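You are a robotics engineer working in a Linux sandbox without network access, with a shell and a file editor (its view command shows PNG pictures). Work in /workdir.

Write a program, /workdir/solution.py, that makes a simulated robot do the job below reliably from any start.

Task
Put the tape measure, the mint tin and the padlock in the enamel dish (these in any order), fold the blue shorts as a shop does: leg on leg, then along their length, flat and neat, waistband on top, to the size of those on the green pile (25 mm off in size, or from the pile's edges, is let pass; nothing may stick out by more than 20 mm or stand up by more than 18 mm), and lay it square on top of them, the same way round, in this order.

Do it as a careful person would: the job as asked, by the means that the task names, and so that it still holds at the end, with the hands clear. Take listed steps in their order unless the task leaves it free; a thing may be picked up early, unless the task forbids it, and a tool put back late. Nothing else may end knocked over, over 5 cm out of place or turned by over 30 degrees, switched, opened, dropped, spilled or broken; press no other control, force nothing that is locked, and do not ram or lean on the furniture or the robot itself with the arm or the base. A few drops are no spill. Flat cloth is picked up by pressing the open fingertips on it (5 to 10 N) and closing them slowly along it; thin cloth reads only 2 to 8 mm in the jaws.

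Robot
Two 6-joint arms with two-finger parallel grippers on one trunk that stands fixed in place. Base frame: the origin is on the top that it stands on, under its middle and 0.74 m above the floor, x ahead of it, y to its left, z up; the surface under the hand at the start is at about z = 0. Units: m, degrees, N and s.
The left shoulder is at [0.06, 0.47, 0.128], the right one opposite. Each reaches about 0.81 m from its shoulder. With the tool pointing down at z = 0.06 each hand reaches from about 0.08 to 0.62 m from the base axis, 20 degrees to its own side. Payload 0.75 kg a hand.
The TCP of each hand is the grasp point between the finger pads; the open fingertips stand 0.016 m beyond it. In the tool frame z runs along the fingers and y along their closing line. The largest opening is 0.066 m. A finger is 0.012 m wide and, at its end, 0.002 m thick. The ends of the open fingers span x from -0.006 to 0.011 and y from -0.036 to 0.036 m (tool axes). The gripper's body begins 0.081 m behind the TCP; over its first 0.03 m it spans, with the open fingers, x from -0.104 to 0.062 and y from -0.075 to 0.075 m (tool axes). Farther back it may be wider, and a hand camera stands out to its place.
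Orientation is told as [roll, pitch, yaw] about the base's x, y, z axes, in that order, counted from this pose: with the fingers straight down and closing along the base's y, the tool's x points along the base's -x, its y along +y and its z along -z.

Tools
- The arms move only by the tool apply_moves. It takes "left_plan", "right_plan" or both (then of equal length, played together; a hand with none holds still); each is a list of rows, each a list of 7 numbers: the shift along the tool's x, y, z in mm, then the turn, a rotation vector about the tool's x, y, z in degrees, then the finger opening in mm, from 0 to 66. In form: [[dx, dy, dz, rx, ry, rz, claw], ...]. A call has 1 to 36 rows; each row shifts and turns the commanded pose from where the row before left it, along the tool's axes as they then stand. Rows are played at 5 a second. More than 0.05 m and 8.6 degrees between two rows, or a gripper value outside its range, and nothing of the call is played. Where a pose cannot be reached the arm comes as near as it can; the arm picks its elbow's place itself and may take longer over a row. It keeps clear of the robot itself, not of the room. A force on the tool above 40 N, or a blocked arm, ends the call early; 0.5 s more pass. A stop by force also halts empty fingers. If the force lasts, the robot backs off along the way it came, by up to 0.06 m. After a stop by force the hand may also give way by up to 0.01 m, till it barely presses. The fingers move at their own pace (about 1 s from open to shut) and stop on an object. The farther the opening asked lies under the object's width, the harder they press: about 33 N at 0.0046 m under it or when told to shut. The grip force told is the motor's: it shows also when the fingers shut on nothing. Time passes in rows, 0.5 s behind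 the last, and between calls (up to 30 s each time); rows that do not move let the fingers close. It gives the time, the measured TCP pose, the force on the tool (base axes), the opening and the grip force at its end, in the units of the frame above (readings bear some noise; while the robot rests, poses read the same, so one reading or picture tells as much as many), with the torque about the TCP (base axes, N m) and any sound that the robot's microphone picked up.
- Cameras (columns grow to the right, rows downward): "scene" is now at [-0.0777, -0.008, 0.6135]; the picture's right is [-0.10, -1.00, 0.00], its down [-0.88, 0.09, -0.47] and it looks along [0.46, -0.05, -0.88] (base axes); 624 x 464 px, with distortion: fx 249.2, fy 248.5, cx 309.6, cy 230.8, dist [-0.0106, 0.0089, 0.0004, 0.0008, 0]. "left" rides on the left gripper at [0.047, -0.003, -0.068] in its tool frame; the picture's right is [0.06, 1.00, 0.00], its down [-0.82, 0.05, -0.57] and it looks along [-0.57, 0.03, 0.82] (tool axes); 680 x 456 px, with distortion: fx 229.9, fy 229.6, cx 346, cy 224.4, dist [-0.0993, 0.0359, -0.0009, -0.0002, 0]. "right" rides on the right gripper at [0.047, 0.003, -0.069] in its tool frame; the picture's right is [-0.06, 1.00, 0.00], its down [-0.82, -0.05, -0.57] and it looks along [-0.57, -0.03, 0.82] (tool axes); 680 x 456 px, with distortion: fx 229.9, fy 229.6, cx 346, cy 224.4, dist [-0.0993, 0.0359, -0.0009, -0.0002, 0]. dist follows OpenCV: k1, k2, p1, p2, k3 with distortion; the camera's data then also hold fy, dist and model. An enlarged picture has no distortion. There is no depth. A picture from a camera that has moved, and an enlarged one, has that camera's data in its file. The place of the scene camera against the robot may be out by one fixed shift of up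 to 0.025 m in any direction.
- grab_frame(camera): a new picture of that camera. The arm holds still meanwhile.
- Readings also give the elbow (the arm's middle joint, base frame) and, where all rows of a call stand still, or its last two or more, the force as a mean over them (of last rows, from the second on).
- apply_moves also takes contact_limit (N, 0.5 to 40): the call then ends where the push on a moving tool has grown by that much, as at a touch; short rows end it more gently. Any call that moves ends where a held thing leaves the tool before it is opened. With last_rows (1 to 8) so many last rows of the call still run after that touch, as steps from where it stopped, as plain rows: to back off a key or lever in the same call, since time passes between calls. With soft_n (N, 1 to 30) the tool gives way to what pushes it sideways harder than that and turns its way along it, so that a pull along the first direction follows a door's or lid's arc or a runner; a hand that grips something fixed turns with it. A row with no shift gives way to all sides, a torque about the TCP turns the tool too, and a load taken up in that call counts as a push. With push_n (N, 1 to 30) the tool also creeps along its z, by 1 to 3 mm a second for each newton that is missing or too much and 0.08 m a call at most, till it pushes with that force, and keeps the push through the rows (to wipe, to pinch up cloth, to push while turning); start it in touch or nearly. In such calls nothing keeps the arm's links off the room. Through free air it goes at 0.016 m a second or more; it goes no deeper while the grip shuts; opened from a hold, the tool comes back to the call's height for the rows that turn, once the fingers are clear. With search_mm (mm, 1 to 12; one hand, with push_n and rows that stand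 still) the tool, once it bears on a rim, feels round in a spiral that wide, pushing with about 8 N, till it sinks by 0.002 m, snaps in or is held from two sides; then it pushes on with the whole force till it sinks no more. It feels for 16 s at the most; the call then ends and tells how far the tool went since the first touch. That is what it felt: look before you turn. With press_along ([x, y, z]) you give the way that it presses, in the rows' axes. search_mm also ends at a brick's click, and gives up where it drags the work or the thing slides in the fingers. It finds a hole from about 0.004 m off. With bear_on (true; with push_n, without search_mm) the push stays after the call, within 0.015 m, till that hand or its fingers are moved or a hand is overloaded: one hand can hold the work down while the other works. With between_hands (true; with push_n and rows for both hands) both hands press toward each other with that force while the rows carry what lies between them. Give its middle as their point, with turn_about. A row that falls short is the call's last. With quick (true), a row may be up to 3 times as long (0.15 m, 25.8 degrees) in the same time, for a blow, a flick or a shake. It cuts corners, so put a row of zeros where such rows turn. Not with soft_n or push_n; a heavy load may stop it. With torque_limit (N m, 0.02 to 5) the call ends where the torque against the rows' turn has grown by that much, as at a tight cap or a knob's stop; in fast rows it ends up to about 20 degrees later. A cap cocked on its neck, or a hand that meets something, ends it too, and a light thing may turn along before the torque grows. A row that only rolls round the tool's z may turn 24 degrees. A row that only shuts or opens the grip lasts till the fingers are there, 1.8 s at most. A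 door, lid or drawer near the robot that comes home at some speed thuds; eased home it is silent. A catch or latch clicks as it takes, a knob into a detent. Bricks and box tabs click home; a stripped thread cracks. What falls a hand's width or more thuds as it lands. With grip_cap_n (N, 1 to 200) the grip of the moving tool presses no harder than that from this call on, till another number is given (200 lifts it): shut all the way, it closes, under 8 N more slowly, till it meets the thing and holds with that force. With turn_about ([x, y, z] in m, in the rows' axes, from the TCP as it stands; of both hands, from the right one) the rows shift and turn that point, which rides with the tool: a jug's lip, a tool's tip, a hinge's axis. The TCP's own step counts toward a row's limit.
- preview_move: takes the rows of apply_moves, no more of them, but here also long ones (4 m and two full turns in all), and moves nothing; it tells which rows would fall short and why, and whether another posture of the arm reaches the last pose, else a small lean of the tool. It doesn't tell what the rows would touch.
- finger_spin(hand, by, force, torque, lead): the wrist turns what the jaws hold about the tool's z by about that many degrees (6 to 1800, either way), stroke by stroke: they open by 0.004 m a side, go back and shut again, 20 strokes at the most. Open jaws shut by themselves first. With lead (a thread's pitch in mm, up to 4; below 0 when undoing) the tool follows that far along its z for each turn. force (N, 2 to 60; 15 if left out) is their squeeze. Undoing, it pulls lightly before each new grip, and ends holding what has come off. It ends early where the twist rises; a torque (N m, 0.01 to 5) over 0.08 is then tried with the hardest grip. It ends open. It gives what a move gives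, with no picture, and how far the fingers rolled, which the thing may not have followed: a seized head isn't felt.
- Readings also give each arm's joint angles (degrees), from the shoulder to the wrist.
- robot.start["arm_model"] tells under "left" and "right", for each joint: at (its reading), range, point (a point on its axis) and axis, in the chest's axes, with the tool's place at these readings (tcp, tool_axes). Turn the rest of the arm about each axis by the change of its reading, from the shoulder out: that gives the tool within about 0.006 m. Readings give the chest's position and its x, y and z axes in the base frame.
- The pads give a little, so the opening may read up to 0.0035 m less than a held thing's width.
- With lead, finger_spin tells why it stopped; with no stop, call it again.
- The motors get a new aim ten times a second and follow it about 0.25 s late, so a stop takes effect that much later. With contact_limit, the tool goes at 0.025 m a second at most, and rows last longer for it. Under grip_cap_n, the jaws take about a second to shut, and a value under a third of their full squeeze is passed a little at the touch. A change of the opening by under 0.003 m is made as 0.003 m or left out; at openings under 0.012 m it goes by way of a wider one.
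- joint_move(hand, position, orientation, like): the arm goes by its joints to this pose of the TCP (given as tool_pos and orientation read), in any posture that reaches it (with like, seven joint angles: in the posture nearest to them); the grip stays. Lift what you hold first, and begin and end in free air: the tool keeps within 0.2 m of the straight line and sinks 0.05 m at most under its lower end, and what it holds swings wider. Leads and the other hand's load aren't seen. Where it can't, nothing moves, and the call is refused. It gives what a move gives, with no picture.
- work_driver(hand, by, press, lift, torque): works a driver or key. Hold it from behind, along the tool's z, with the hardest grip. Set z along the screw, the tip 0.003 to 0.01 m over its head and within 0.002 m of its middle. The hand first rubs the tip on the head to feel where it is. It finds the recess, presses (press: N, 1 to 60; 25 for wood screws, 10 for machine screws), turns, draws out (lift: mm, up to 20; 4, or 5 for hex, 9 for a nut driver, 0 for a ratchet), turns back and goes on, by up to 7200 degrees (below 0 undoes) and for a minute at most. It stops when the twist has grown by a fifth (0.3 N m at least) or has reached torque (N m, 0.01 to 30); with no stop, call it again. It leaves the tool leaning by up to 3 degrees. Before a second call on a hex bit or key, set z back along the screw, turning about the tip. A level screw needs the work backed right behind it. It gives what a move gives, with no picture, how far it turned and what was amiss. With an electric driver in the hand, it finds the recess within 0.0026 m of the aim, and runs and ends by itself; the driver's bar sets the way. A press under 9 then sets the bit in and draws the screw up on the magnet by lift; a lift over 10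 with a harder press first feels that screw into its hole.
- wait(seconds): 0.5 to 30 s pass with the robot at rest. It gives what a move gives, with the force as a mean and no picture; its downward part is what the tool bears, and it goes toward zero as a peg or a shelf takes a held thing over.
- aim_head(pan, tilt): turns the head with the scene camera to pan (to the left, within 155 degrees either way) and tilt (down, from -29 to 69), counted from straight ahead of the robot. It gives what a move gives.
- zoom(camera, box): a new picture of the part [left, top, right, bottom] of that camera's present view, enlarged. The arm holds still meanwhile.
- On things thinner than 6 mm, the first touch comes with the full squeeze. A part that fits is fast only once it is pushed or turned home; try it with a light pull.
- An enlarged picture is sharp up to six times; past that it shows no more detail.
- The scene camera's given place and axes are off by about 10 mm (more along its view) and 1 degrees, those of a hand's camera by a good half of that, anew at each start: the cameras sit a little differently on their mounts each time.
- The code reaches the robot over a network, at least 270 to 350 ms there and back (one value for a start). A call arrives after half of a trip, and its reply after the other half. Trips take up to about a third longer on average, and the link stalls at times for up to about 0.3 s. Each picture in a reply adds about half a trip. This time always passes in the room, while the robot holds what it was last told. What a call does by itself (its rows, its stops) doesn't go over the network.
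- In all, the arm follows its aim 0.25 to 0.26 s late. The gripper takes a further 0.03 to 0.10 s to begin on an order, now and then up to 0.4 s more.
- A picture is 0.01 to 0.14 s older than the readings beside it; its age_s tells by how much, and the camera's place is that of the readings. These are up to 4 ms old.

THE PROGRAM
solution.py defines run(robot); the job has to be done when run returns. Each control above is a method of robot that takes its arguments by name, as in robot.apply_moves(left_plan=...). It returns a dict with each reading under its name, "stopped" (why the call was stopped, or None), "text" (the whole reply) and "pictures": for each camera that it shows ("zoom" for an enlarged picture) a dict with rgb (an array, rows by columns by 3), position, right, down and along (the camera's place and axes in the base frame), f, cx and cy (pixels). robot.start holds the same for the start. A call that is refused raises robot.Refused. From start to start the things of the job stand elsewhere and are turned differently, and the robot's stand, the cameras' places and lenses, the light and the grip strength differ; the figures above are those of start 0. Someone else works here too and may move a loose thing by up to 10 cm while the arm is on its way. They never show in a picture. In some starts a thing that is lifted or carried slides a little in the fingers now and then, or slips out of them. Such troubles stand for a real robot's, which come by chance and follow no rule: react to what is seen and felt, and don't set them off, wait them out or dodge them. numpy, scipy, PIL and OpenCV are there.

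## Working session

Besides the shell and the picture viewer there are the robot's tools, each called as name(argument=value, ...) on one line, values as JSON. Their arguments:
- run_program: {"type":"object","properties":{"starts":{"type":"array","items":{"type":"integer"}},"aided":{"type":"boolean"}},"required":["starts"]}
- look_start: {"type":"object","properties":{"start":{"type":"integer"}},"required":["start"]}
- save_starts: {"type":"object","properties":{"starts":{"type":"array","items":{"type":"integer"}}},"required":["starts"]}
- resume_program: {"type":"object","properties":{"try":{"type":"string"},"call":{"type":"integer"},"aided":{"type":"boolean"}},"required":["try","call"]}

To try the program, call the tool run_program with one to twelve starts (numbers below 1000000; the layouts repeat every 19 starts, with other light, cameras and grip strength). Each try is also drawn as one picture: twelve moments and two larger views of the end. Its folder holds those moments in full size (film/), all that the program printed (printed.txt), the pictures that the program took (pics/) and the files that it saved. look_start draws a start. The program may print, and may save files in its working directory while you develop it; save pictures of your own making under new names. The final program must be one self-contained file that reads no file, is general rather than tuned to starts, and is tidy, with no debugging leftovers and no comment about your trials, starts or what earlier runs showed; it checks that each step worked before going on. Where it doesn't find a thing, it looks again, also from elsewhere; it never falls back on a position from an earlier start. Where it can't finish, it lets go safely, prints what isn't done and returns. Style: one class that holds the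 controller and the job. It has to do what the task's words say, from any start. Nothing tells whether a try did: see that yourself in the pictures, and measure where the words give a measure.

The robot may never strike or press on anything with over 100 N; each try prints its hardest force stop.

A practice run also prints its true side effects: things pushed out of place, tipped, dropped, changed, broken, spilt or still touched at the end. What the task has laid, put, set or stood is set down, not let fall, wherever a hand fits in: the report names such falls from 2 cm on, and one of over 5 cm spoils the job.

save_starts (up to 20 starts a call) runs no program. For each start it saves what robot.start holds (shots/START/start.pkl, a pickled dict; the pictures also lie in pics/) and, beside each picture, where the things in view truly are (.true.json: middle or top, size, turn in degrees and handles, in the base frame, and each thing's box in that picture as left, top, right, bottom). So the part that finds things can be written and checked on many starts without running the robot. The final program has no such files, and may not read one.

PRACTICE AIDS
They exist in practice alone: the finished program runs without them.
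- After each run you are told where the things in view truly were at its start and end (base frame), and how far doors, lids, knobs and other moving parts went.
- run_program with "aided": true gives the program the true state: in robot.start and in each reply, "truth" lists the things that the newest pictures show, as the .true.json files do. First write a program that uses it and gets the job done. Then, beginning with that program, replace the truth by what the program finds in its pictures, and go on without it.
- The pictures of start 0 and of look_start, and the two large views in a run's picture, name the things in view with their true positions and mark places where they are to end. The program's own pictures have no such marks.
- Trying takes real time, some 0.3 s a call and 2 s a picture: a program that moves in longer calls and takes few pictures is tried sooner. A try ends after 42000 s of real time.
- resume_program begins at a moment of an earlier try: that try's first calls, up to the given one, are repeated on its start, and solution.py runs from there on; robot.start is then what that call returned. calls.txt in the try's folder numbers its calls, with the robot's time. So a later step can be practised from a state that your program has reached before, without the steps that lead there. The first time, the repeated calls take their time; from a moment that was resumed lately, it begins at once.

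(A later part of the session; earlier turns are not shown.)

```bash
cd /workdir && cat src/10_head.py src/20_ctrl.py
```

```text
"""Put three small things in the dish, then spread, fold and stack the blue shorts."""
from itertools import product

import cv2
import numpy as np
from scipy import ndimage
from scipy.optimize import least_squares
from scipy.spatial import cKDTree
from scipy.spatial.transform import Rotation as Rot

HANDS = ("left", "right")
SIDE = {"left": 1, "right": -1}
OTHER = {"left": "right", "right": "left"}
SHOULDER = {h: np.array([0.06, 0.47 * SIDE[h], 0.128]) for h in HANDS}
UPPER_ARM, FOREARM, WRIST = 0.3058, 0.300, 0.200
FINGERS_DOWN = np.diag([-1.0, 1.0, -1.0])
TIP = 0.016
UP = np.array([0.0, 0.0, 1.0])
ROW_S = 0.2

# Colour, size (across the grip, along it, height) and corner radius.
DISH_SIZE, DISH_FLOOR = (0.160, 0.125, 0.025), 0.004
LOOKS = {
    "padlock": ("yellow", (0.036, 0.032, 0.016), 0.003),
    "mint tin": ("mint", (0.036, 0.058, 0.018), 0.005),
    "tape measure": ("yellow", (0.046, 0.046, 0.020), 0.012),
    "dish": ("red", DISH_SIZE, 0.025),
}
# Places in the dish: along it, across it, and the direction of the grip.
SLOTS = {"padlock": (-0.016, -0.027, 90), "mint tin": (0.041, 0.0, 0), "tape measure": (-0.030, 0.024, 0)}

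# Outlines of the shorts, counted from the middle of the waist: along the legs, and to the left.
LENGTH = 0.48
SIDE_SEAM = np.array([(0, 0.187), (0.045, 0.187), (0.085, 0.212), (0.16, 0.244), (0.22, 0.263),
                      (0.278, 0.278), (0.36, 0.293), (LENGTH, 0.308)])
INSEAM = np.array([(LENGTH, 0.05), (0.29, 0)])
LEG_ON_LEG = np.vstack([SIDE_SEAM, INSEAM, (0, 0)])
FLAT = np.vstack([LEG_ON_LEG[:-1], LEG_ON_LEG[-3::-1] * (1, -1)])
FOLDED_LENGTH = 0.278
FOLDED = np.array([(0, 0), (0, 0.193), (0.045, 0.193), (0.083, 0.212), (0.088, 0.315), (0.22, 0.298),
                   (FOLDED_LENGTH, 0.280), (FOLDED_LENGTH, 0)])
PILE_TOP = 0.032
EDGE_STEP = 0.004
FOLD_AT = 0.278
RUN_UP = 0.025
DRAG_CENTRE = np.array([0.138, 0.11])
# Where the hands end when they lay the shorts out.
NEAR, SPREAD_LANE = 0.135, 0.04


class Unfinished(Exception):
    """A step of the job cannot be completed."""


class Setback(Exception):
    """A move with the cloth went wrong, and it has to be looked at again."""


def unit(v):
    v = np.asarray(v, float)
    return v / max(np.linalg.norm(v), 1e-12)


def heading(degrees):
    return np.array([np.cos(np.radians(degrees)), np.sin(np.radians(degrees))])


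def bearing(v):
    return np.degrees(np.arctan2(v[1], v[0]))


def wrap(degrees, period=360):
    return (degrees + period / 2) % period - period / 2


def turned(points, degrees):
    c, s = heading(degrees)
    return np.asarray(points, float) @ np.array([[c, s], [-s, c]])


def at(xy, z):
    return np.array([xy[0], xy[1], z], float)


def tool_axes(yaw, lean=0.0, toward=0.0):
    """Fingers down and turned by yaw, then leaned so that they point toward a bearing."""
    axis = at(heading(toward - 90), 0)
    turn = Rot.from_rotvec(np.radians(lean) * axis) * Rot.from_euler("z", yaw, degrees=True)
    return turn.as_matrix() @ FINGERS_DOWN


def project(pic, points):
    local = (np.reshape(points, (-1, 3)) - pic["position"]) @ pic["axes"].T
    flat = local[:, :2] / np.maximum(local[:, 2:], 1e-3)
    r2 = np.minimum((flat ** 2).sum(1, keepdims=True), 9)
    return flat * (1 + pic["dist"][0] * r2 + pic["dist"][1] * r2 ** 2) * pic["focal"] + pic["centre"]


def on_plane(pic, pixels, z=0.0):
    """Where the rays through these pixels meet the level z."""
    bent = flat = (np.reshape(pixels, (-1, 2)) - pic["centre"]) / pic["focal"]
    for _ in range(6):
        r2 = (flat ** 2).sum(1, keepdims=True)
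        flat = bent / (1 + pic["dist"][0] * r2 + pic["dist"][1] * r2 ** 2)
    rays = np.c_[flat, np.ones(len(flat))] @ pic["axes"]
    return (pic["position"] + rays * ((z - pic["position"][2]) / rays[:, 2])[:, None])[:, :2]


def colour_mask(rgb, colour):
    """Pixels of a colour, in a picture that is balanced so that the table is white."""
    r, g, b = np.moveaxis(rgb + 0.02, -1, 0)
    rules = {
        "blue": lambda: (b > 1.33 * r) & (b > 1.12 * g),
        "red": lambda: (r > 1.7 * g) & (g < 1.45 * b),
        "yellow": lambda: (r > 1.9 * b) & (g > 1.5 * b) & (r > g),
        "mint": lambda: (g > 1.35 * r) & (g > 0.97 * b) & (b > r),
        "olive": lambda: (g > 1.17 * b) & (g > 1.02 * r) & (r > b),
        "table": lambda: (g > 0.55) & (abs(r - b) < 0.2 * g),
    }
    return cv2.morphologyEx(rules[colour]().astype(np.uint8), cv2.MORPH_OPEN, np.ones((3, 3)))


def outlines(mask):
    """Outer contours of a mask, the largest first."""
    found = cv2.findContours(mask, cv2.RETR_EXTERNAL, cv2.CHAIN_APPROX_NONE)[0]
    return [c[:, 0] for c in sorted(found, key=cv2.contourArea, reverse=True) if len(c) > 12]


def area(points):
    return cv2.contourArea(np.float32(points))


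def centroid(outline):
    moments = cv2.moments(np.float32(outline) * 1000)
    return np.array([moments["m10"], moments["m01"]]) / max(moments["m00"], 1) / 1000


def depth_in(outline, point):
    """How far a point lies inside an outline; negative outside it."""
    return cv2.pointPolygonTest(np.float32(outline), (float(point[0]), float(point[1])), True)


def distance(a, b):
    return np.linalg.norm(np.subtract(a, b), axis=-1)


def placed(points, place):
    """Points of a thing's own frame in the base frame; place is its origin and turn."""
    return place[0] + turned(points, place[1])


def within(points, place):
    return turned(np.subtract(points, place[0]), -place[1])


def resampled(outline):
    """An outline as evenly spaced points, counterclockwise."""
    closed = np.vstack([outline, outline[:1]])
    run = np.r_[0, np.cumsum(distance(closed[1:], closed[:-1]))]
    points = np.array([np.interp(np.arange(0, run[-1], EDGE_STEP), run, c) for c in closed.T]).T
    return points if cv2.contourArea(np.float32(points), True) > 0 else points[::-1]


def inward(edge, span):
    """For each point of an edge, the direction into the shape."""
    chord = np.roll(edge, -span, 0) - np.roll(edge, span, 0)
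    return turned(chord / np.maximum(distance(chord, 0), 1e-9)[:, None], 90)


def corner_near(edge, guess, outward, radius=0.06):
    """The point of an edge, near a guess, that lies farthest toward a bearing."""
    gap = distance(edge, guess)
    near = edge[gap <= max(radius, gap.min())]
    return near[np.argmax(near @ heading(outward))]


def fit_shape(edge, shape):
    """The place of a shape that suits an edge best, and the widest gaps that remain."""
    model = resampled(shape)
    model_tree, edge_tree = cKDTree(model), cKDTree(edge)
    fits = []
    for yaw in (-30, 0, 30):
        place = centroid(edge) - turned(centroid(model), yaw), yaw
        for _ in range(16):
            (out, nearest), (back, seen) = model_tree.query(within(edge, place)), edge_tree.query(placed(model, place))
            gaps, own, real = np.r_[out, back], np.r_[model[nearest], model], np.r_[edge, edge[seen]]
            weight = 1 / (0.005 + gaps)
            own_mean, real_mean = weight @ own / weight.sum(), weight @ real / weight.sum()
            m = (own - own_mean).T * weight @ (real - real_mean)
            yaw = bearing((m[0, 0] + m[1, 1], m[0, 1] - m[1, 0]))
            place = real_mean - turned(own_mean, yaw), yaw
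        fits.append((gaps.mean(), place, np.percentile(gaps, 97)))
    return min(fits, key=lambda fit: fit[0])[1:]


def dragged(place, grip, path):
    """Where the folded shorts come to lie if their point grip is pulled along a path."""
    arm = grip - DRAG_CENTRE
    trail = (arm @ arm + 0.11 ** 2) / np.linalg.norm(arm)
    point, yaw = placed(grip, place), place[1]
    for goal in path:
        lag = np.radians(wrap(bearing(goal - point) - bearing(arm) - yaw))
        yaw += np.degrees(lag - 2 * np.arctan(np.tan(lag / 2) * np.exp(-distance(goal, point) / trail)))
        point = goal
    return point - turned(grip, yaw), yaw


class Job:
    """The controller of both arms and the job that it does."""

    def __init__(self, robot):
        self.robot = robot
        self.reading = robot.start
        self.aim = {h: self.pose(h) for h in HANDS}
        self.claw = {h: 1000 * self.width(h) for h in HANDS}
        self.camera_error = np.zeros(6)
        self.overview = None
        self.far_edge = None
        self.dish = None
        self.pile = None
        self.lays = dict.fromkeys(HANDS, 0)

    # ---- Arms ----

    def pose(self, hand):
        turn = Rot.from_euler("xyz", self.reading[hand + "_orientation"], degrees=True)
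        return np.array(self.reading[hand + "_tool_pos"]), turn.as_matrix() @ FINGERS_DOWN

    def width(self, hand):
        return self.reading[hand + "_grip_width"]

    @staticmethod
    def outward(hand, point):
        return bearing(np.asarray(point)[:2] - SHOULDER[hand][:2])

    def natural(self, hand, point, lean=0.0):
        out = self.outward(hand, point)
        return tool_axes(out, lean, out)

    @staticmethod
    def joints(hand, point, axes):
        """Joint angles in radians, counted from the arm stretched straight up."""
        wrist = point - WRIST * axes[:, 2] - SHOULDER[hand]
        span = min(np.linalg.norm(wrist), UPPER_ARM + FOREARM - 1e-6)
        elbow = np.pi - np.arccos((UPPER_ARM ** 2 + FOREARM ** 2 - span ** 2) / (2 * UPPER_ARM * FOREARM))
        lift = np.arctan2(np.hypot(*wrist[:2]), wrist[2]) - np.arcsin(FOREARM * np.sin(elbow) / span)
        swing = np.arctan2(wrist[1], wrist[0])
        m = Rot.from_euler("ZY", [swing, lift + elbow]).as_matrix().T @ axes
        return np.array([swing, lift, elbow, np.arctan2(m[1, 2], m[0, 2]),
                         np.arccos(np.clip(m[2, 2], -1, 1)), np.arctan2(m[2, 1], -m[2, 0])])

    @staticmethod
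    def slack(hand, point, axes):
        """How much farther the arm could stretch in this pose."""
        return UPPER_ARM + FOREARM - 0.010 - np.linalg.norm(point - WRIST * axes[:, 2] - SHOULDER[hand])

    @staticmethod
    def pitched(yaw, pitch, roll=0.0):
        return tool_axes(yaw, pitch, yaw) @ Rot.from_euler("x", roll, degrees=True).as_matrix()

    def lean_to_reach(self, hand, point, yaw, most_pitch):
        """The least pitch about the closing line, and roll across it, that reach a point."""
        leans = sorted(((pitch, roll) for pitch in range(-most_pitch, most_pitch + 1, 4) for roll in range(-20, 21, 2)),
                       key=lambda lean: abs(lean[0]) + 6 * abs(lean[1]))
        return next((lean for lean in leans if self.slack(hand, point, self.pitched(yaw, *lean)) > 0), None)

    def play(self, paths, **options):
        """Send paths of (point, axes, claw) as rows; False if the robot stopped them."""
        for first in range(0, len(next(iter(paths.values()))), 36):
            plans = {}
            for hand, path in paths.items():
                plans[hand + "_plan"] = rows = []
                for point, axes, claw in path[first:first + 36]:
                    last, last_axes = self.aim[hand]
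                    turn = Rot.from_matrix(last_axes.T @ axes).as_rotvec(degrees=True)
                    row = [*(1000 * (point - last) @ last_axes), *turn, np.clip(claw, 0, 66)]
                    rows.append([float(v) for v in row])
                    self.aim[hand], self.claw[hand] = (point, axes), claw
            self.reading = self.robot.apply_moves(**plans, **options)
            if self.reading["stopped"] or "out of reach" in self.reading["text"]:
                for hand in paths:
                    self.aim[hand] = self.pose(hand)
                return False
        return True

    def move(self, *legs, **options):
        """Go through legs of {hand: (point, axes, claw)}, where None keeps a value.

        A leg may also give its "speed" and its least number of "rows".
        """
        hands = [h for h in HANDS if any(h in leg for leg in legs)]
        state = {h: (*self.aim[h], self.claw[h]) for h in hands}
        paths = {h: [] for h in hands}
        for leg in legs:
            goal = {h: [old if new is None else np.asarray(new, float)
                        for old, new in zip(state[h], leg.get(h, [None] * 3))] for h in hands}
            turn = {h: Rot.from_matrix(goal[h][1] @ state[h][1].T).as_rotvec() for h in hands}
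            rows = leg.get("rows", 1)
            for h in hands:
                rows = max(rows, np.linalg.norm(goal[h][0] - state[h][0]) / (leg.get("speed", 0.2) * ROW_S),
                           np.degrees(np.linalg.norm(turn[h])) / 7)
            for t in np.linspace(0, 1, int(np.ceil(rows)) + 1)[1:]:
                for h in hands:
                    point, axes, claw = state[h]
                    paths[h].append((point + t * (goal[h][0] - point),
                                     Rot.from_rotvec(t * turn[h]).as_matrix() @ axes,
                                     claw + t * (goal[h][2] - claw)))
            state = goal
        return self.play(paths, **options)

    def step(self, hand, point=None, axes=None, claw=None, **leg):
        return self.move({hand: (point, axes, claw), **leg})

    def rest_pose(self, hand):
        point = np.array([0.22, 0.66, 0.24] if hand == "left" else [0.30, -0.52, 0.30])
        return point, self.natural(hand, point), None

    def leaving(self, hands):
        """The legs in which the hands let go of any cloth and rise."""
        loosen, rise = {}, {}
        for hand in hands:
            if self.holds(hand):
                loosen |= {hand: (None, None, 30), "rows": 3}
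            point, axes = self.aim[hand]
            point = at(point, max(point[2], 0.14))
            short = max(0, 0.01 - self.slack(hand, point, axes))
            rise[hand] = (point - at(1.2 * short * heading(self.outward(hand, point)), 0), None, None)
        return [loosen, rise] if loosen else [rise]

    def park(self, *hands):
        """Raise the hands and take them out of the scene camera's view of the table."""
        self.move(*self.leaving(hands), {h: self.rest_pose(h) for h in hands})

    # ---- Cameras ----

    def picture(self, raw, scene=True):
        """A picture with its camera model, corrected by the calibration."""
        error = self.camera_error if scene else np.zeros(6)
        axes = np.array([raw["right"], raw["down"], raw["along"]], float)
        return {"raw": raw, "position": raw["position"] + error[:3],
                "axes": Rot.from_rotvec(error[3:]).apply(axes),
                "focal": np.array([raw["f"], raw.get("fy", raw["f"])]),
                "centre": np.array([raw["cx"], raw["cy"]]), "dist": raw.get("dist", np.zeros(5))}

    def balanced(self, pic):
        """Add the picture's colours, scaled so that the table in it is white."""
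        rgb = cv2.GaussianBlur(pic["raw"]["rgb"].astype(np.float32), (0, 0), 0.8)
        sample = rgb[::3, ::3].reshape(-1, 3)
        least = sample.min(1)
        pale = (least > 0.7 * np.percentile(least, 97)) & (sample.max(1) < 250)
        pic["rgb"] = rgb / np.maximum(np.median(sample[pale] if pale.any() else sample, axis=0), 1)
        return pic

    def frame(self, camera):
        raw = self.robot.grab_frame(camera=camera)["pictures"][camera]
        return self.balanced(self.picture(raw, camera == "scene"))

    def look(self, centre, half_x, half_y):
        """An enlarged scene picture of the level rectangle around a point."""
        corners = [np.add(centre, (a * half_x, b * half_y, 0)) for a in (-1, 1) for b in (-1, 1)]
        pixels = project(self.overview, corners)
        size = np.array(self.overview["raw"]["rgb"].shape[1::-1])
        low = np.clip(pixels.min(0), 0, size - 40)
        high = np.clip(pixels.max(0), low + 40, size)
        reply = self.robot.zoom(camera="scene", box=[int(v) for v in (*low, *high)])
        return self.balanced(self.picture(reply["pictures"]["zoom"]))

    def sight_fingertip(self, hand):
        """The picture, place and pixel of the shut fingers' outermost corner, if it shows clearly."""
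        point, axes = self.pose(hand)
        pic = self.look(point, 0.10, 0.11)
        bright = pic["rgb"].max(2)
        dark = (bright < 1.5 * np.percentile(bright, 12)).astype(np.uint8)
        shapes = outlines(cv2.morphologyEx(dark, cv2.MORPH_OPEN, np.ones((3, 3))))
        if not shapes:
            return None
        corners = np.array([point + axes @ (x, y, TIP) for x in (-0.006, 0.006) for y in (-0.002, 0.002)])
        pixels = project(pic, corners)
        along = unit(pixels.mean(0) - project(pic, point)[0])
        scale = pic["focal"][0] / np.linalg.norm(point - pic["position"])
        edge = shapes[0][np.linalg.norm(shapes[0] - pixels.mean(0), axis=1) < 0.06 * scale]
        if not len(edge):
            return None
        reach = edge @ along
        pixel = edge[reach > reach.max() - 0.0007 * scale].mean(0)
        ring = pixel + 0.010 * scale * np.array([heading(a) for a in range(0, 360, 6)])
        around = ndimage.map_coordinates(bright, ring.T[::-1], order=1, mode="nearest")
        if not 0.08 < np.mean(around < 1.8 * np.percentile(bright, 12)) < 0.36:
            return None
        return pic["raw"], corners[np.argmax(pixels @ along)], pixel

    def calibrate(self):
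        """Find where the scene camera truly is, from the fingertips at known places."""
        self.reading = self.robot.aim_head(pan=5, tilt=52)
        self.overview = self.frame("scene")
        spots = [(0.45, 0.16, 0.125, 0), (0.50, 0.42, 0.09, 0), (0.33, 0.36, 0.11, 0), (0.12, 0.17, 0.125, 38),
                 (0.40, 0.25, 0.15, 0), (0.42, 0.48, 0.12, 0), (0.14, 0.24, 0.14, 30)]
        sightings = []

        def misses(error):
            self.camera_error = error
            seen = [on_plane(self.picture(raw), pixel, p[2])[0] - p[:2] for raw, p, pixel in sightings]
            return np.r_[np.ravel(seen) / 0.003, error / 0.015]

        for count, (x, y, z, lean) in enumerate(spots, 1):
            places = {h: np.array([x, y * SIDE[h], z]) for h in HANDS}
            self.move({h: (p, self.natural(h, p, lean), 0) for h, p in places.items()})
            sightings += filter(None, [self.sight_fingertip(h) for h in HANDS])
            if count >= 4:
                fit = least_squares(misses, np.zeros(6), loss="soft_l1")
                agreeing = np.sum(np.linalg.norm(misses(fit.x)[:-6].reshape(-1, 2), axis=1) < 2.5)
                if agreeing >= 7:
                    break
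        if agreeing < 4:
            raise Unfinished("the scene camera could not be calibrated")
        self.park(*HANDS)
        self.overview = self.frame("scene")
        self.far_edge = self.find_far_edge()

    def find_far_edge(self):
        xs, ys = np.arange(0.45, 0.85, 0.002), np.arange(-0.45, 0.6, 0.02)
        pixels = project(self.overview, [(x, y, 0) for x in xs for y in ys])
        pale = ndimage.map_coordinates(self.overview["rgb"].min(2), pixels.T[::-1], order=1, mode="nearest")
        profile = np.percentile(pale.reshape(len(xs), -1), 70, axis=1)
        return xs[np.argmin(np.gradient(ndimage.gaussian_filter1d(profile, 2)))]
```

```bash
cd /workdir && cat src/40_cloth.py src/90_run.py
```

```text
    # ---- Handling cloth ----

    def holds(self, hand):
        return self.claw[hand] == 0 and self.width(hand) > 0.0006

    def tip(self, hand):
        point, axes = self.aim[hand]
        return point + TIP * axes[:, 2]

    def floor(self, point):
        """The height of what the cloth lies on at a point."""
        return PILE_TOP if depth_in(placed(FOLDED, self.pile), point) > -0.008 else 0.0

    def can_pinch(self, hand, point):
        """Whether a point is within reach, on the table and clear of the dish and the robot."""
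        return (0.14 < distance(point, SHOULDER[hand][:2]) < 0.745 and 0.05 < point[0] < self.far_edge - 0.015
                and distance(point, 0) > 0.11 and self.inset(point, self.dish) < -0.025)

    def reaching(self, hand, tip, yaw, least=15):
        """The pose with the fingertips at a point, leaning outward no more than it takes."""
        out = self.outward(hand, tip)
        poses = []
        for lean in range(least, 126, 3):
            axes = tool_axes(yaw, lean, out)
            poses.append((tip - TIP * axes[:, 2], axes))
            if self.slack(hand, *poses[-1]) > 0.003 and self.joints(hand, *poses[-1])[4] < np.radians(118):
                return poses[-1]
        return max(poses, key=lambda pose: self.slack(hand, *pose))

    def yaw(self, hand):
        """The turn of a hand about the vertical, apart from its lean."""
        quaternion = Rot.from_matrix(self.aim[hand][1] @ FINGERS_DOWN).as_quat()
        return wrap(2 * bearing(quaternion[[3, 2]]))

    @staticmethod
    def lean_apart(tips):
        """The lean that keeps the grippers' bodies clear of each other."""
        return int(min(280 * (0.33 - distance(*tips.values())), 45))

    def carry(self, *stops, speed=0.22, lean=15):
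        """Take the held cloth through stops of {hand: (fingertip point, yaw)}."""
        legs = []
        for stop in stops:
            tips = {h: np.array(stop[h][0], float) if h in stop else self.tip(h) for h in HANDS}
            least = max(lean, self.lean_apart(tips))
            legs.append({h: (*self.reaching(h, tips[h], stop[h][1], least), None) for h in stop} | {"speed": speed})
        self.move(*legs)
        if self.reading["stopped"] or not all(self.holds(h) for h in stops[0]):
            raise Setback(self.reading["stopped"] or "the cloth slipped")

    def pinch_lean(self, hand, tip, yaw, least):
        """The yaw nearest to the wanted one, and the least pitch, with which a hand reaches a point."""
        out = self.outward(hand, tip)
        for turn in out + np.linspace(1, 0, 16) * np.clip(wrap(yaw - out), -135, 135):
            for pitch in range(least, 49, 3):
                axes = self.pitched(turn, pitch)
                if self.slack(hand, tip - TIP * axes[:, 2], axes) > 0.002:
                    return turn, pitch
        raise Setback("the cloth is out of reach")

    def pinch(self, grips, opening=30, thickness=0.004, pitch=0):
        """Press the open fingertips on the cloth at {hand: (point, yaw)} and shut them."""
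        tips = {h: at(grips[h][0], self.floor(grips[h][0]) + thickness) if h in grips else self.tip(h) for h in HANDS}
        pitch = max(pitch, self.lean_apart(tips),
                    *[self.pinch_lean(h, tips[h], grips[h][1], 0)[1] - 21 for h in grips])
        for _ in range(2):
            axes = {h: self.pitched(*self.pinch_lean(h, tips[h], grips[h][1], pitch)) for h in grips}
            above = {h: (tips[h] + 0.05 * UP - 0.05 * axes[h][:, 2], axes[h], opening) for h in grips}
            down = {h: (tips[h] - TIP * axes[h][:, 2], None, None) for h in grips}
            if not self.move(*self.leaving(grips), above | {"speed": 0.24}, down | {"speed": 0.14}):
                raise Setback("the way to the cloth was blocked")
            press = unit(sum(-UP @ a for a in axes.values()))
            self.move({h: (None, None, None) for h in grips} | {"rows": 3},
                      {h: (None, None, 0) for h in grips} | {"rows": 3}, push_n=6, press_along=press.tolist())
            for hand in grips:
                point, way = self.aim[hand][0], axes[hand] @ press
                sunk = (self.pose(hand)[0][2] - 0.004 - point[2]) / way[2]
                self.aim[hand] = (point + sunk * way, self.aim[hand][1])
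                self.lays[hand] = 0
            grips = {h: grip for h, grip in grips.items() if not self.holds(h)}
            if not grips:
                return
            opening += 20
        raise Setback("the fingers came up empty")

    def loosen_hold(self):
        """Clear the hands away, but for one from which the cloth hangs; gives that one in a list."""
        holding = [h for h in HANDS if self.holds(h) and self.tip(h)[2] > 0.15][:1]
        self.park(*[h for h in HANDS if h not in holding])
        return holding

    def let_go(self):
        """Lay whatever cloth is still held on the middle of the table and clear the hands away."""
        for hand in self.loosen_hold():
            self.move(*[{hand: (*self.reaching(hand, np.array([x, y * SIDE[hand], z]), -70 * SIDE[hand]), None)}
                        for x, y, z in [(0.42, 0, 0.55), (0.30, 0, 0.25), (0.20, 0.14, 0.04)]])
            self.park(hand)

    # ---- Seeing cloth ----

    def edge_in(self, pic):
        """The outline of the largest blue patch, taken to lie on the table and over the pile."""
        shapes = outlines(colour_mask(pic["rgb"], "blue"))
        if not shapes or area(shapes[0]) < 400:
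            return None
        pile, points = placed(FOLDED, self.pile), on_plane(pic, shapes[0], 0.005)
        for z in np.linspace(0, PILE_TOP, 7)[1:]:
            raised = on_plane(pic, shapes[0], z + 0.005)
            borne = np.array([depth_in(pile, p) > 1.3 * (z - PILE_TOP) - 0.015 for p in raised])
            points[borne] = raised[borne]
        return resampled(ndimage.gaussian_filter1d(points, 1.2, axis=0, mode="wrap"))

    def survey(self):
        """The outline of the blue shorts."""
        for _ in range(2):
            edge = self.edge_in(self.frame("scene"))
            if edge is not None:
                low, high = edge.min(0) - 0.04, edge.max(0) + 0.04
                middle = (low + high) / 2
                edge = self.edge_in(self.look(at(middle, self.floor(middle)), *(high - low) / 2))
            if edge is not None:
                return edge
            self.let_go()
        raise Unfinished("the blue shorts were not found")

    def find_pile(self):
        """The place of the green pile, from the far and near rims of its silhouette."""
        for look in range(2):
            pic = self.look((0.37, 0.50, 0), 0.25, 0.33) if look == 0 else self.frame("scene")
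            shapes = outlines(colour_mask(pic["rgb"], "olive"))
            if shapes and area(on_plane(pic, shapes[0])) > 0.6 * area(FOLDED):
                break
        else:
            raise Unfinished("the green pile was not found")
        ways = heading(np.arange(0, 360, 10))
        reach = np.minimum(*[(on_plane(pic, shapes[0], z) @ ways).max(0) for z in (0.004, PILE_TOP - 0.003)])
        (origin, yaw), _ = fit_shape(resampled(on_plane(pic, shapes[0], PILE_TOP / 2)), FOLDED)
        fit = least_squares(lambda p: (placed(FOLDED, (p[:2], p[2])) @ ways).max(0) - reach, [*origin, yaw],
                            loss="soft_l1", f_scale=0.003, x_scale=[0.01, 0.01, 3])
        self.pile = fit.x[:2], fit.x[2]

    @staticmethod
    def stitching(pic, edge, deep):
        """How clearly the waistband's two rows of stitches run beside each point of an edge."""
        shade = np.log(cv2.GaussianBlur(pic["raw"]["rgb"].astype(np.float32).mean(2), (0, 0), 0.9) + 5)
        strip = np.array([[(a, b) for b in np.arange(-0.021, 0.022, 0.0015)] for a in np.arange(0, 0.070, 0.001)])
        best = np.zeros(len(edge))
        for turn in (-14, -7, 0, 7, 14):
            across = turned(deep, turn)
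            grid = edge[:, None, None] + np.einsum("abk,nkj->nabj", strip, np.stack([across, turned(across, 90)], 1))
            pixels = project(pic, np.insert(grid, 2, 0.005, axis=3))
            tone = ndimage.map_coordinates(shade, pixels.T[::-1], order=1, mode="nearest").reshape(grid.shape[:3])
            tone = ndimage.uniform_filter1d(tone, 5, axis=2)
            before, after = np.roll(tone, 3, 1), np.roll(tone, -3, 1)
            groove = np.clip(np.minimum(before, after) - tone, -0.01, 0.04)
            groove[ndimage.maximum_filter1d(abs(before - after), 7, axis=1) > 0.22] = -0.01
            line = ndimage.maximum_filter1d(groove, 3, axis=1).mean(2)
            line -= np.maximum(np.median(line[:, 8:64], axis=1), 0)[:, None]
            second = ndimage.maximum_filter1d(line, 13, axis=1)
            best = np.maximum(best, np.minimum(line[:, 9:26], second[:, 39:56]).max(1))
        return best

    def stitching_along(self, edge):
        """Look closely for stitches along all of an edge that is clear of the hands."""
        score, deep = np.zeros(len(edge)), inward(edge, 5)
        unseen = edge[:, 0] > max([0] + [self.tip(h)[0] + 0.12 for h in HANDS if self.holds(h)])
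        while unseen.sum() > 12:
            rest = edge[unseen]
            first = rest[np.argmax(rest[:, 1])]
            part = unseen & (abs(edge - first) < (0.26, 0.26)).all(1)
            covered = np.vstack([edge[part], edge[part] + 0.06 * deep[part]])
            low, high = covered.min(0) - 0.02, covered.max(0) + 0.02
            score[part] = self.stitching(self.look(at((low + high) / 2, 0), *(high - low) / 2), edge[part], deep[part])
            unseen &= ~part
        return score

    def find_waistband(self, edge):
        """The two ends of the straight stretch of the outline along which the waistband runs."""
        size = len(edge)
        total = np.cumsum(np.tile(np.minimum(self.stitching_along(edge), 0.016) - 0.007, 2))
        merit, first, count = max((total[i + n] - total[i], i, n) for i in range(size) for n in range(10, 100))
        if merit < 0.15:
            return None
        edge = np.roll(edge, size // 2 - first - count // 2, 0)
        seed = edge[size // 2 - count // 2:][:count]
        own = within(edge, (seed.mean(0), bearing(seed[count // 2:].mean(0) - seed[:count // 2].mean(0))))
        stretches = ndimage.label(abs(own[:, 1]) < 0.04)[0]
        straight = stretches == stretches[size // 2]
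        return [edge[straight][np.argmax(own[straight] @ (end, -1))] for end in (-1, 1)]

    # ---- Spreading ----

    def abreast(self, x, z, span, lane=SPREAD_LANE):
        return {h: ((x, lane + SIDE[h] * span / 2, z), -90 * SIDE[h]) for h in HANDS}

    def hang(self):
        """Raise both hands and part them until the cloth is nearly taut; gives its span and drop."""
        x, z = 0.40, 0.52
        span = distance(self.tip("left"), self.tip("right")) - 0.015
        rise = [{h: (at(self.tip(h), max(self.tip(h)[2], 0.14)), self.yaw(h)) for h in HANDS}]
        for _ in range(4):
            self.carry(*rise, self.abreast(x, z, span))
            rise = []
            pic = self.frame("scene")
            across, drops = np.linspace(-0.4, 0.4, 41) * span, np.arange(0, z, 0.003)
            pixels = project(pic, [(x, SPREAD_LANE + y, z - drop) for y in across for drop in drops])
            blue = ndimage.map_coordinates(colour_mask(pic["rgb"], "blue"), pixels.T[::-1], order=0)
            blue = blue.reshape(len(across), -1)
            sag = np.maximum(drops[blue.argmax(1)] - 0.005, 0)
            length = (np.hypot(span / 2 + across, sag) + np.hypot(span / 2 - across, sag)).max()
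            slack, span = length - span, min(length, 0.66)
            if slack < 0.05 or length > span:
                break
        return span, min(drops[blue.any(0)].max(initial=0.2), LENGTH - 0.015)

    def lay_out(self, span, drop, lane=SPREAD_LANE):
        """Sweep the hanging cloth onto the table, drawing it toward the robot."""
        far = min(0.62, NEAR + drop + 0.16)
        route = [(far, drop + 0.03), (far - 0.05, drop - 0.01), (far - 0.13, drop - 0.04), (NEAR + 0.09, 0.10)]
        self.carry(*[self.abreast(x, z, span, lane) for x, z in route],
                   self.abreast(NEAR, 0.012, min(span, 0.58), lane))
        self.lays = {h: count + 1 for h, count in self.lays.items()}

    def grip_inside(self, hand, edge, index, depth=0.022):
        """A pinch that closes across an edge, just inside it."""
        deep = inward(edge, 8)[index]
        point = edge[index] + depth * deep
        out = self.outward(hand, point)
        return point, out + wrap(bearing(deep) + 90 - out, 180)

    def pinch_outermost(self, edge, toward, hands, depth=0.022, thickness=0.004):
        """Pinch the cloth as far toward a bearing as can be reached, with the nearer of these hands."""
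        for index in np.argsort(-edge @ heading(toward)):
            hand = min(hands, key=lambda h: distance(self.tip(h)[:2], edge[index]))
            grip = self.grip_inside(hand, edge, index, depth)
            if self.can_pinch(hand, grip[0]):
                return self.pinch({hand: grip}, 40, thickness)
        raise Setback("the cloth is out of reach")

    def trail(self, hand):
        """Let the cloth hang from one hand, and draw its lowest tip out along the table."""
        side, top = SIDE[hand], 0.73
        yaw = -70 * side
        self.carry({hand: (at(self.tip(hand), 0.2), self.yaw(hand))}, {hand: ((0.25, 0.11 * side, 0.5), yaw)},
                   {hand: ((0.2, 0.09 * side, top), yaw)})
        pic = self.frame("scene")
        edge, camera = self.edge_in(pic), pic["position"]
        if edge is None:
            raise Setback("the hanging cloth did not show")
        drop = min(top - camera[2] * (1 - (0.2 - camera[0]) / (edge[:, 0].min() - camera[0])), top - 0.04)
        route = [(0.20, 0.04, 0.03), (0.26, 0.08, -0.02), (0.35, 0.13, -0.06), (0.47, 0.20, -0.20)]
        self.carry(*[{hand: ((x, y * side, max(drop + z, 0.08)), yaw)} for x, y, z in route])

    def lift_heap(self, edge):
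        """Raise a heap by the end that lies farthest to one side."""
        hand = max(HANDS, key=lambda h: (SIDE[h] * edge[:, 1]).max())
        self.pinch_outermost(edge, 70 * SIDE[hand], [hand], 0.03, 0.012)
        return hand

    def take_lowest_tip(self, hand):
        """Pinch the tip that hangs lowest from one hand with the other, and lay the shorts out."""
        self.trail(hand)
        self.pinch_outermost(self.survey(), 180 + 25 * SIDE[hand], [OTHER[hand]])
        self.lay_out(*self.hang())

    def pinch_ends(self, ends):
        """Take both ends of a run of the outline, if the hands reach them."""
        along = bearing(ends[1] - ends[0])
        points = [ends[0] + turned((0.014, 0.016), along), ends[1] + turned((-0.014, 0.016), along)]
        points = dict(zip(HANDS, sorted(points, key=lambda p: -p[1])))
        if not all(self.can_pinch(h, points[h]) for h in HANDS):
            return False
        self.pinch({h: (points[h], bearing(points[OTHER[h]] - points[h])) for h in HANDS}, 36)
        return True

    def spread(self, edge):
        """One round of taking a better hold, letting the shorts hang out and laying them down."""
        ends = self.find_waistband(edge) if area(edge) > 0.3 * area(FLAT) else None
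        if ends and distance(*ends) > 0.22 and self.pinch_ends(ends):
            self.lay_out(*self.hang(), self.folding_lane())
            self.park(*HANDS)
        elif all(self.holds(h) for h in HANDS):
            self.pinch_outermost(edge, 0, [h for h in HANDS if self.lays[h] > 1] or HANDS)
            self.lay_out(*self.hang())
        else:
            self.take_lowest_tip(self.lift_heap(edge))

    # ---- Folding and stacking ----

    def folding_lane(self):
        """Where the middle of the shorts is to lie, so that no pinch falls on the pile's side."""
        return 0.135 if self.floor((NEAR + FOLD_AT - 0.016, 0.37)) else 0.11

    @staticmethod
    def sides_at(edge, place, along):
        """How far to the right and to the left the cloth reaches, this far from the waist."""
        own = within(edge, place)
        across = own[abs(own[:, 0] - along) < 0.008, 1]
        if not len(across):
            raise Setback("the shorts do not lie as expected")
        return across.min(), across.max()

    def fold_legs(self, edge, place):
        """Roll the right half onto the left one, by its waist corner and its side seam."""
        for thigh in np.arange(0.40, 0.25, -0.01):
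            if self.can_pinch("left", placed((thigh, self.sides_at(edge, place, thigh)[0] + 0.016), place)):
                break
        ways = {}
        for hand, along in (("right", 0.024), ("left", thigh)):
            right, left = self.sides_at(edge, place, along)
            ways[hand] = placed([(along, right + 0.016), (along, left - 0.032)], place)
        self.pinch({h: (ways[h][0], place[1] - 90 * SIDE[h]) for h in HANDS}, pitch=42)
        stops = []
        for angle in np.linspace(0, np.pi, 7)[1:]:
            share = (1 - np.cos(angle)) / 2
            stops.append({h: (at(a + share * (b - a), 0.014 + 0.17 * distance(a, b) * np.sin(angle)
                                 + share * self.floor(b)), place[1] - 90 * SIDE[h]) for h, (a, b) in ways.items()})
        self.carry(*stops, speed=0.15, lean=48)
        self.park(*HANDS)

    def plan_pull(self, place, grips):
        """The cost, grip and path of the best way to pull the folded shorts onto the pile."""
        plans = []
        for grip in grips:
            start, goal = placed(grip, place), placed(grip, self.pile)
            ahead = bearing(grip - DRAG_CENTRE)
            for bow in np.linspace(-0.24, 0.24, 7):
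                path = [(start + goal) / 2 + bow * turned(goal - start, 90), goal]
                misses = placed(FOLDED, dragged(place, grip, path)) - placed(FOLDED, self.pile)
                path[1] = goal - (misses.min(0) + misses.max(0)) / 2
                cost = distance(placed(FOLDED, dragged(place, grip, path)), placed(FOLDED, self.pile)).max()
                for count, (a, b) in enumerate(zip([start] + path, path)):
                    lag = abs(wrap(bearing(b - a) - ahead - dragged(place, grip, path[:count])[1]))
                    cost += distance(a, b) * (0.05 + 0.02 * (lag / 55) ** 6)
                plans.append((cost, grip, path))
        return min(plans, key=lambda plan: plan[0])

    def plan_landing(self, grips):
        """Where both hands can lay the folded shorts with their leading corners on the pile."""
        plans = []
        pulls = [np.array([v, np.interp(v, *SIDE_SEAM.T) - 0.02]) for v in (0.12, 0.18, 0.25)]
        for out, reach, yaw in product(range(54, 63, 2), (0.75, 0.79), range(-25, 11, 5)):
            place = SHOULDER["right"][:2] + reach * heading(out) - turned(grips["right"], yaw), yaw
            first = {h: placed(grips[h] - (FOLD_AT + RUN_UP, 0), place) for h in HANDS}
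            hanging = placed(np.linspace((-RUN_UP, 0), (-RUN_UP, FOLDED[:, 1].max())), place)
            if (first["right"][0] > 0.115 and distance(first["right"], SHOULDER["right"][:2]) < 0.775
                    and distance(first["left"], SHOULDER["left"][:2]) > 0.16
                    and distance(hanging, SHOULDER["left"][:2]).min() > 0.11):
                short = np.maximum(0.03 - within(placed(FOLDED[[1, 4, 6]], place), self.pile)[:, 1], 0)
                plans.append((self.plan_pull(place, pulls)[0] + 0.4 * short.sum(), place))
        return min(plans, key=lambda plan: plan[0])[1]

    def fold_across(self, edge, place):
        """Lift the shorts by the line of the second fold and lay them doubled, partly on the pile."""
        right, left = self.sides_at(edge, place, FOLD_AT)
        pile = placed(FOLDED, self.pile)
        for inset in np.arange(0.028, 0.07, 0.005):
            grips = {"right": np.array([FOLD_AT, right + 0.024]), "left": np.array([FOLD_AT, left - inset])}
            if not -0.024 < depth_in(pile, placed(grips["left"], place)) < 0.010:
                break
        landing = self.plan_landing(grips)
        self.pinch({h: (placed(grips[h], place), place[1] - 90 * SIDE[h]) for h in HANDS}, 40, 0.006)

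        def over(spot, back, z):
            return {h: (at(placed(grips[h] - (back, 0), spot), z), spot[1] - 90 * SIDE[h]) for h in HANDS}

        self.carry(over(place, 0.01, 0.15), over(place, 0.10, FOLD_AT + 0.07),
                   over(landing, FOLD_AT + RUN_UP, FOLD_AT + 0.05), over(landing, FOLD_AT - 0.04, FOLD_AT),
                   over(landing, 0.05, 0.09), over(landing, 0, PILE_TOP + 0.012), speed=0.16)
        self.park(*HANDS)

    def square_up(self, edge, place):
        """Pull the folded shorts by the point of their edge that brings them best onto the pile."""
        fold = within(edge, place)[:, 0].max() - 0.02
        right, left = self.sides_at(edge, place, fold - 0.015)
        grips = [(v, np.interp(v, *SIDE_SEAM.T) - 0.022) for v in np.arange(0.115, 0.24, 0.02)]
        grips += [(fold, u) for u in np.linspace(right + 0.025, left - 0.028, 5)]
        grips += [(v, right + 0.035) for v in (0.15, 0.20)]
        _, grip, path = self.plan_pull(place, np.array(grips))
        yaw = place[1] - (90 if grip[0] == fold else 0)
        self.pinch({"left": (placed(grip, place), yaw)}, 50, 0.014)
        turn = dragged(place, grip, path)[1] - place[1]
        self.carry(*[{"left": (at(point, PILE_TOP + 0.018), yaw + turn * count / 2)}
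                     for count, point in enumerate([placed(grip, place)] + path)], speed=0.08, lean=0)
        self.park("left")

    def advance(self):
        """Look at the shorts and do the next thing that they need; True once they lie on the pile."""
        edge = self.survey()
        if not any(self.holds(h) for h in HANDS):
            for shape, tolerance, action in ((FLAT, 0.06, self.fold_legs), (LEG_ON_LEG, 0.045, self.fold_across),
                                             (FOLDED, 0.04, self.square_up)):
                place, misfit = fit_shape(edge, shape)
                if misfit < tolerance:
                    if shape is FOLDED and distance(placed(shape, place), placed(shape, self.pile)).max() < 0.018:
                        return True
                    action(edge, place)
                    return False
        self.spread(edge)
        return False

    def stack_shorts(self):
        self.find_pile()
        hanging_from = []
        for _ in range(30):
            try:
                if hanging_from:
                    self.take_lowest_tip(hanging_from.pop())
                if self.advance():
                    return
            except Setback as setback:
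                print(f"Looking at the shorts again: {setback}.")
                hanging_from = self.loosen_hold()
        raise Unfinished("the shorts did not come out neat")

    # ---- The job ----

    def run(self):
        steps = {"the things into the dish": self.fill_dish, "the shorts folded and on the pile": self.stack_shorts}
        try:
            self.calibrate()
            for name, step in list(steps.items()):
                step()
                del steps[name]
        except (Unfinished, self.robot.Refused) as problem:
            self.let_go()
            print(f"Not done: {', '.join(steps)} ({problem}).")


def run(robot):
    Job(robot).run()
```

```bash
cd /workdir && cat src/30_things.py && ls runs | tail -30 && cat layouts.json | head -c 3000
```

```text
    # ---- The small things ----

    @staticmethod
    def fit_box(pic, outline, size, radius, floor=0.0):
        """Middle, turn and misfit of the lying rounded box whose silhouette has this outline."""
        angles = np.arange(0, 360, 7.5)
        ways = heading(angles).T
        reach = np.minimum(*[(on_plane(pic, outline, floor + z) @ ways.T).max(0)
                             for z in (0.002, size[2] - 0.001)])
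        fits = []
        for yaw in range(0, 180, 2):
            model = np.abs(heading(angles - yaw)).T @ (np.array(size[:2]) / 2 - radius) + radius
            middle = 2 * (reach - model) @ ways / len(ways)
            rest = reach - model - ways @ middle
            fits.append((np.hypot(rest.std(), 0.5 * rest.mean()), yaw, middle))
        misfit, yaw, middle = min(fits, key=lambda fit: fit[0])
        return middle, yaw, misfit

    @staticmethod
    def shackle_turn(pic, middle, yaw):
        """The padlock's turn, such that its shackle points a quarter turn further on."""
        patch = [(a, b) for a in np.linspace(-0.012, 0.012, 13) for b in np.linspace(0.026, 0.042, 9)]
        colour = pic["rgb"].max(2) - pic["rgb"].min(2)
        detail = ndimage.gaussian_gradient_magnitude(pic["rgb"][..., 1], 1.0)
        detail[ndimage.maximum_filter(colour, 7) > 0.25] = 0

        def steel(turn):
            pixels = project(pic, [at(p, 0.008) for p in middle + turned(patch, turn)])
            return np.median(ndimage.map_coordinates(detail, pixels.T[::-1], order=1))

        return max((yaw + quarter for quarter in range(0, 360, 90)), key=steel)

    @staticmethod
    def inset(points, dish):
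        """How far inside the dish's rim these points lie."""
        return (np.array(DISH_SIZE[:2]) / 2 - np.abs(turned(points - dish[0], -dish[1]))).min(-1)

    def boxes(self, pic, name, dish):
        """Matches for a thing outside the dish, the best first."""
        colour, size, radius = LOOKS[name]
        mask = colour_mask(pic["rgb"], colour)
        fits = []
        for outline in outlines(mask)[:30]:
            middle, yaw, misfit = self.fit_box(pic, outline, size, radius)
            inside = cv2.fillPoly(np.zeros_like(mask), [cv2.convexHull(outline)], 1) > 0
            labelled = mask[inside].mean() < 0.84
            if (0 < middle[0] < self.far_edge and abs(middle[1]) < 0.6 and misfit < 0.2 * size[0]
                    and (colour != "yellow" or labelled == (name == "tape measure"))
                    and (dish is None or self.inset(middle, dish) < 0.014)):
                fits.append((middle, yaw, misfit / size[0]))
        return sorted(fits, key=lambda fit: fit[2])

    def locate(self, name, dish=None):
        """Search the table for a thing and measure its middle and turn in a close picture."""
        for attempt, (side, tolerance) in enumerate([(-0.28, 0.06), (-0.28, 0.2), (0.2, 0.2)]):
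            if attempt == 1:
                self.step("right", (0.20, -0.58, 0.36))
            for rough, _, _ in self.boxes(self.look((0.38, side, 0), 0.30, 0.32), name, dish)[:2]:
                pic = self.look(at(rough, 0), 0.12, 0.12)
                for middle, yaw, misfit in self.boxes(pic, name, dish)[:1]:
                    if misfit < tolerance:
                        return middle, self.shackle_turn(pic, middle, yaw) if name == "padlock" else yaw
        for point in [(0.50, -0.35, 0.18), (0.50, -0.15, 0.18), (0.32, -0.18, 0.18), (0.34, -0.47, 0.18)]:
            self.step("right", point, self.natural("right", point, 5))
            pic = self.frame("right")
            for middle, yaw, _ in self.boxes(pic, name, dish)[:1]:
                return middle, self.shackle_turn(pic, middle, yaw) if name == "padlock" else yaw
        raise Unfinished(f"the {name} was not found")

    def inspect_dish(self, last_yaw):
        """The dish's middle and turn, and the area that each colour covers in it."""
        middle, yaw = self.locate("dish")
        dish = middle, last_yaw + wrap(yaw - last_yaw, 180)
        pic = self.look(at(middle, 0), 0.12, 0.12)
        covered = {}
        for colour in ("yellow", "mint"):
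            shapes = [on_plane(pic, outline, 0.015) for outline in outlines(colour_mask(pic["rgb"], colour))]
            covered[colour] = sum(area(s) for s in shapes if self.inset(s.mean(0), dish) > 0.014)
        return dish, covered

    def still_below(self, name, middle):
        """Whether the right hand's camera sees the thing where it was measured."""
        pic = self.frame("right")
        colour, size, radius = LOOKS[name]
        places = [self.fit_box(pic, outline, size, radius)[0]
                  for outline in outlines(colour_mask(pic["rgb"], colour))[:3]]
        return any(np.linalg.norm(place - middle) < 0.025 for place in places)

    def settle(self, hand, point):
        """Take out the sideways error that the joints' friction leaves; gives the shift."""
        shift = at(point - self.pose(hand)[0], 0)
        self.step(hand, self.aim[hand][0] + shift)
        return at(self.aim[hand][0] - point, 0)

    def plan_grip(self, name, middle, yaw, dish, slot, slot_yaw):
        """The tool's axes for taking a thing and for setting it down."""
        out, slot_out = self.outward("right", middle), self.outward("right", slot)
        choices = []
        for extra in range(0, 360, 90 if name == "tape measure" else 180):
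            take = out + wrap(yaw + 90 + extra - out)
            lean = self.lean_to_reach("right", at(middle, 0.055), take, 20)
            if lean is None:
                continue
            fingers = middle + np.outer([-0.036, 0.036], heading(take + 90))
            cost = 1e4 * max(0, 0.012 + self.inset(fingers, dish).max()) + 10 * abs(lean[1])
            for flip in [extra] if name == "padlock" else [0, 180]:
                put = slot_out + wrap(slot_yaw + 90 + flip - slot_out)
                choices.append((cost + max(abs(take - out), abs(put - slot_out)), take, put, *lean))
        if not choices:
            raise Unfinished(f"the {name} is out of reach")
        return min(choices)[1:]

    def carry_to_dish(self, name, middle, yaw, dish):
        """One try at moving a thing to its place in the dish."""
        hand = "right"
        along, across, slot_yaw = SLOTS[name]
        slot = dish[0] + turned((along, across), dish[1])
        take, put, pitch, roll = self.plan_grip(name, middle, yaw, dish, slot, dish[1] + slot_yaw)
        opening = min(66, 1000 * LOOKS[name][1][0] + 22)
        grip = TIP + 0.003 + opening / 2000 * abs(np.sin(np.radians(roll)))
        high = grip + 0.040
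        out = self.outward(hand, middle)
        nearer = -heading(out) * np.clip(0.05 - self.slack(hand, at(middle, 0.055), self.pitched(take, pitch, roll)), 0, 1)
        self.move({hand: (at(middle + 1.5 * nearer, 0.14), self.pitched((out + take) / 2, 0), opening)},
                  {hand: (at(middle + 0.5 * nearer, 0.10), self.pitched(take, pitch, roll), None)},
                  {hand: (at(middle, 0.055), None, None)})
        shift = self.settle(hand, at(middle, 0))
        if not self.still_below(name, middle):
            return
        if not self.step(hand, at(middle, grip) + shift, speed=0.06) or self.pose(hand)[0][2] > grip + 0.011:
            return
        self.step(hand, claw=0, rows=4)
        if self.width(hand) < 0.012:
            self.step(hand, claw=opening)
            return
        carried = self.move({hand: (at(middle + 0.1 * nearer, high + 0.012), None, None), "speed": 0.1},
                            {hand: (at((middle + slot) / 2, high + 0.004), self.pitched((take + put) / 2, pitch), None)},
                            {hand: (at(slot, high), self.pitched(put, pitch), None), "speed": 0.12})
        if carried:
            shift = self.settle(hand, at(slot, 0))
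            if self.width(hand) > 0.012:
                self.step(hand, at(slot, grip + DISH_FLOOR - 0.001) + shift, speed=0.06)
        self.step(hand, claw=1000 * self.width(hand) + 8, rows=2)

    def fill_dish(self):
        """Move each thing, again if need be, until it shows in the dish."""
        dish, covered = self.inspect_dish(0)
        for name in SLOTS:
            colour, size, _ = LOOKS[name]
            enough = covered[colour] + 0.6 * size[0] * size[1]
            for _ in range(6):
                self.carry_to_dish(name, *self.locate(name, dish), dish)
                self.park("right")
                dish, covered = self.inspect_dish(dish[1])
                if covered[colour] > enough:
                    break
            else:
                raise Unfinished(f"the {name} could not be put in the dish")
        self.dish = dish

005_start17
005_start18
005_start3
005_start4
005_start5
005_start6
005_start7
006_start1
006_start10
006_start13
006_start15
006_start18
006_start2
006_start7
006_start9
007_start1
007_start10
007_start11
007_start13
007_start14
007_start15
007_start16
007_start18
007_start2
007_start4
007_start7
007_start9
008_start9
009_start9
010_start4
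{"0": {"pile": [0.416, 0.495, 17.0], "dish": [0.31, -0.36, 90.0], "heap": [0.348, 0.095], "far": null}, "1": {"pile": [0.35, 0.453, 18.0], "dish": [0.327, -0.295, -171.0], "heap": [0.358, 0.049], "far": 0.604}, "2": {"pile": [0.366, 0.449, 11.0], "dish": [0.26, -0.31, 90.0], "heap": [0.354, 0.136], "far": 0.602}, "3": {"pile": [0.343, 0.541, 12.0], "dish": [0.26, -0.31, 90.0], "heap": [0.367, 0.13], "far": null}, "4": {"pile": [0.396, 0.553, -13.0], "dish": [0.31, -0.31, 90.0], "heap": [0.412, 0.06], "far": 0.652}, "5": {"pile": [0.335, 0.604, 8.0], "dish": [0.26, -0.31, 90.0], "heap": [0.337, 0.089], "far": null}, "6": {"pile": [0.372, 0.485, 7.0], "dish": [0.31, -0.36, 90.0], "heap": [0.378, 0.015], "far": null}, "7": {"pile": [0.347, 0.385, 7.0], "dish": [0.38, -0.334, -29.0], "heap": [0.337, 0.067], "far": 0.654}, "8": {"pile": null, "dish": [0.26, -0.31, 90.0], "heap": [0.299, 0.111], "far": null}, "9": {"pile": [0.361, 0.594, -2.0], "dish": [0.361, -0.381, 11.0], "heap": [0.312, 0.116], "far": 0.608}, "10": {"pile": [0.362, 0.445, -20.0], "dish": [0.392, -0.389, 81.0], "heap": [0.404, 0.053], "far": 0.656}, "11": {"pile": [0.355, 0.506, 3.0], "dish": [0.31, -0.36, 90.0], "heap": [0.385, 0.028], "far": 0.658}, "12": {"pile": [0.34, 0.474, 20.0], "dish": [0.334, -0.347, -180.0], "heap": [0.279, 0.11], "far": null}, "13": {"pile": [0.335, 0.487, 18.0], "dish": [0.26, -0.36, 90.0], "heap": [0.337, 0.065], "far": 0.6}, "14": {"pile": [0.36, 0.544, 2.0], "dish": [0.26, -0.31, 90.0], "heap": [0.225, 0.079], "far": 0.606}, "15": {"pile": [0.334, 0.439, 12.0], "dish": [0.31, -0.31, 90.0], "heap": [0.324, 0.136], "far": 0.652}, "16": {"pile": [0.344, 0.532, -3.0], "dish": [0.26, -0.31, 90.0], "heap": [0.282, 0.111], "far": 0.602}, "17": {"pile": [0.331, 0.466, 11.0], "dish":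 [0.31, -0.36, 90.0], "heap": [0.386, 0.064], "far": null}, "18": {"pile": [0.328, 0.453, 13.0], "dish": [0.31, -0.36, 90.0], "heap": [0.289, 0.009], "far": 0.656}}
```

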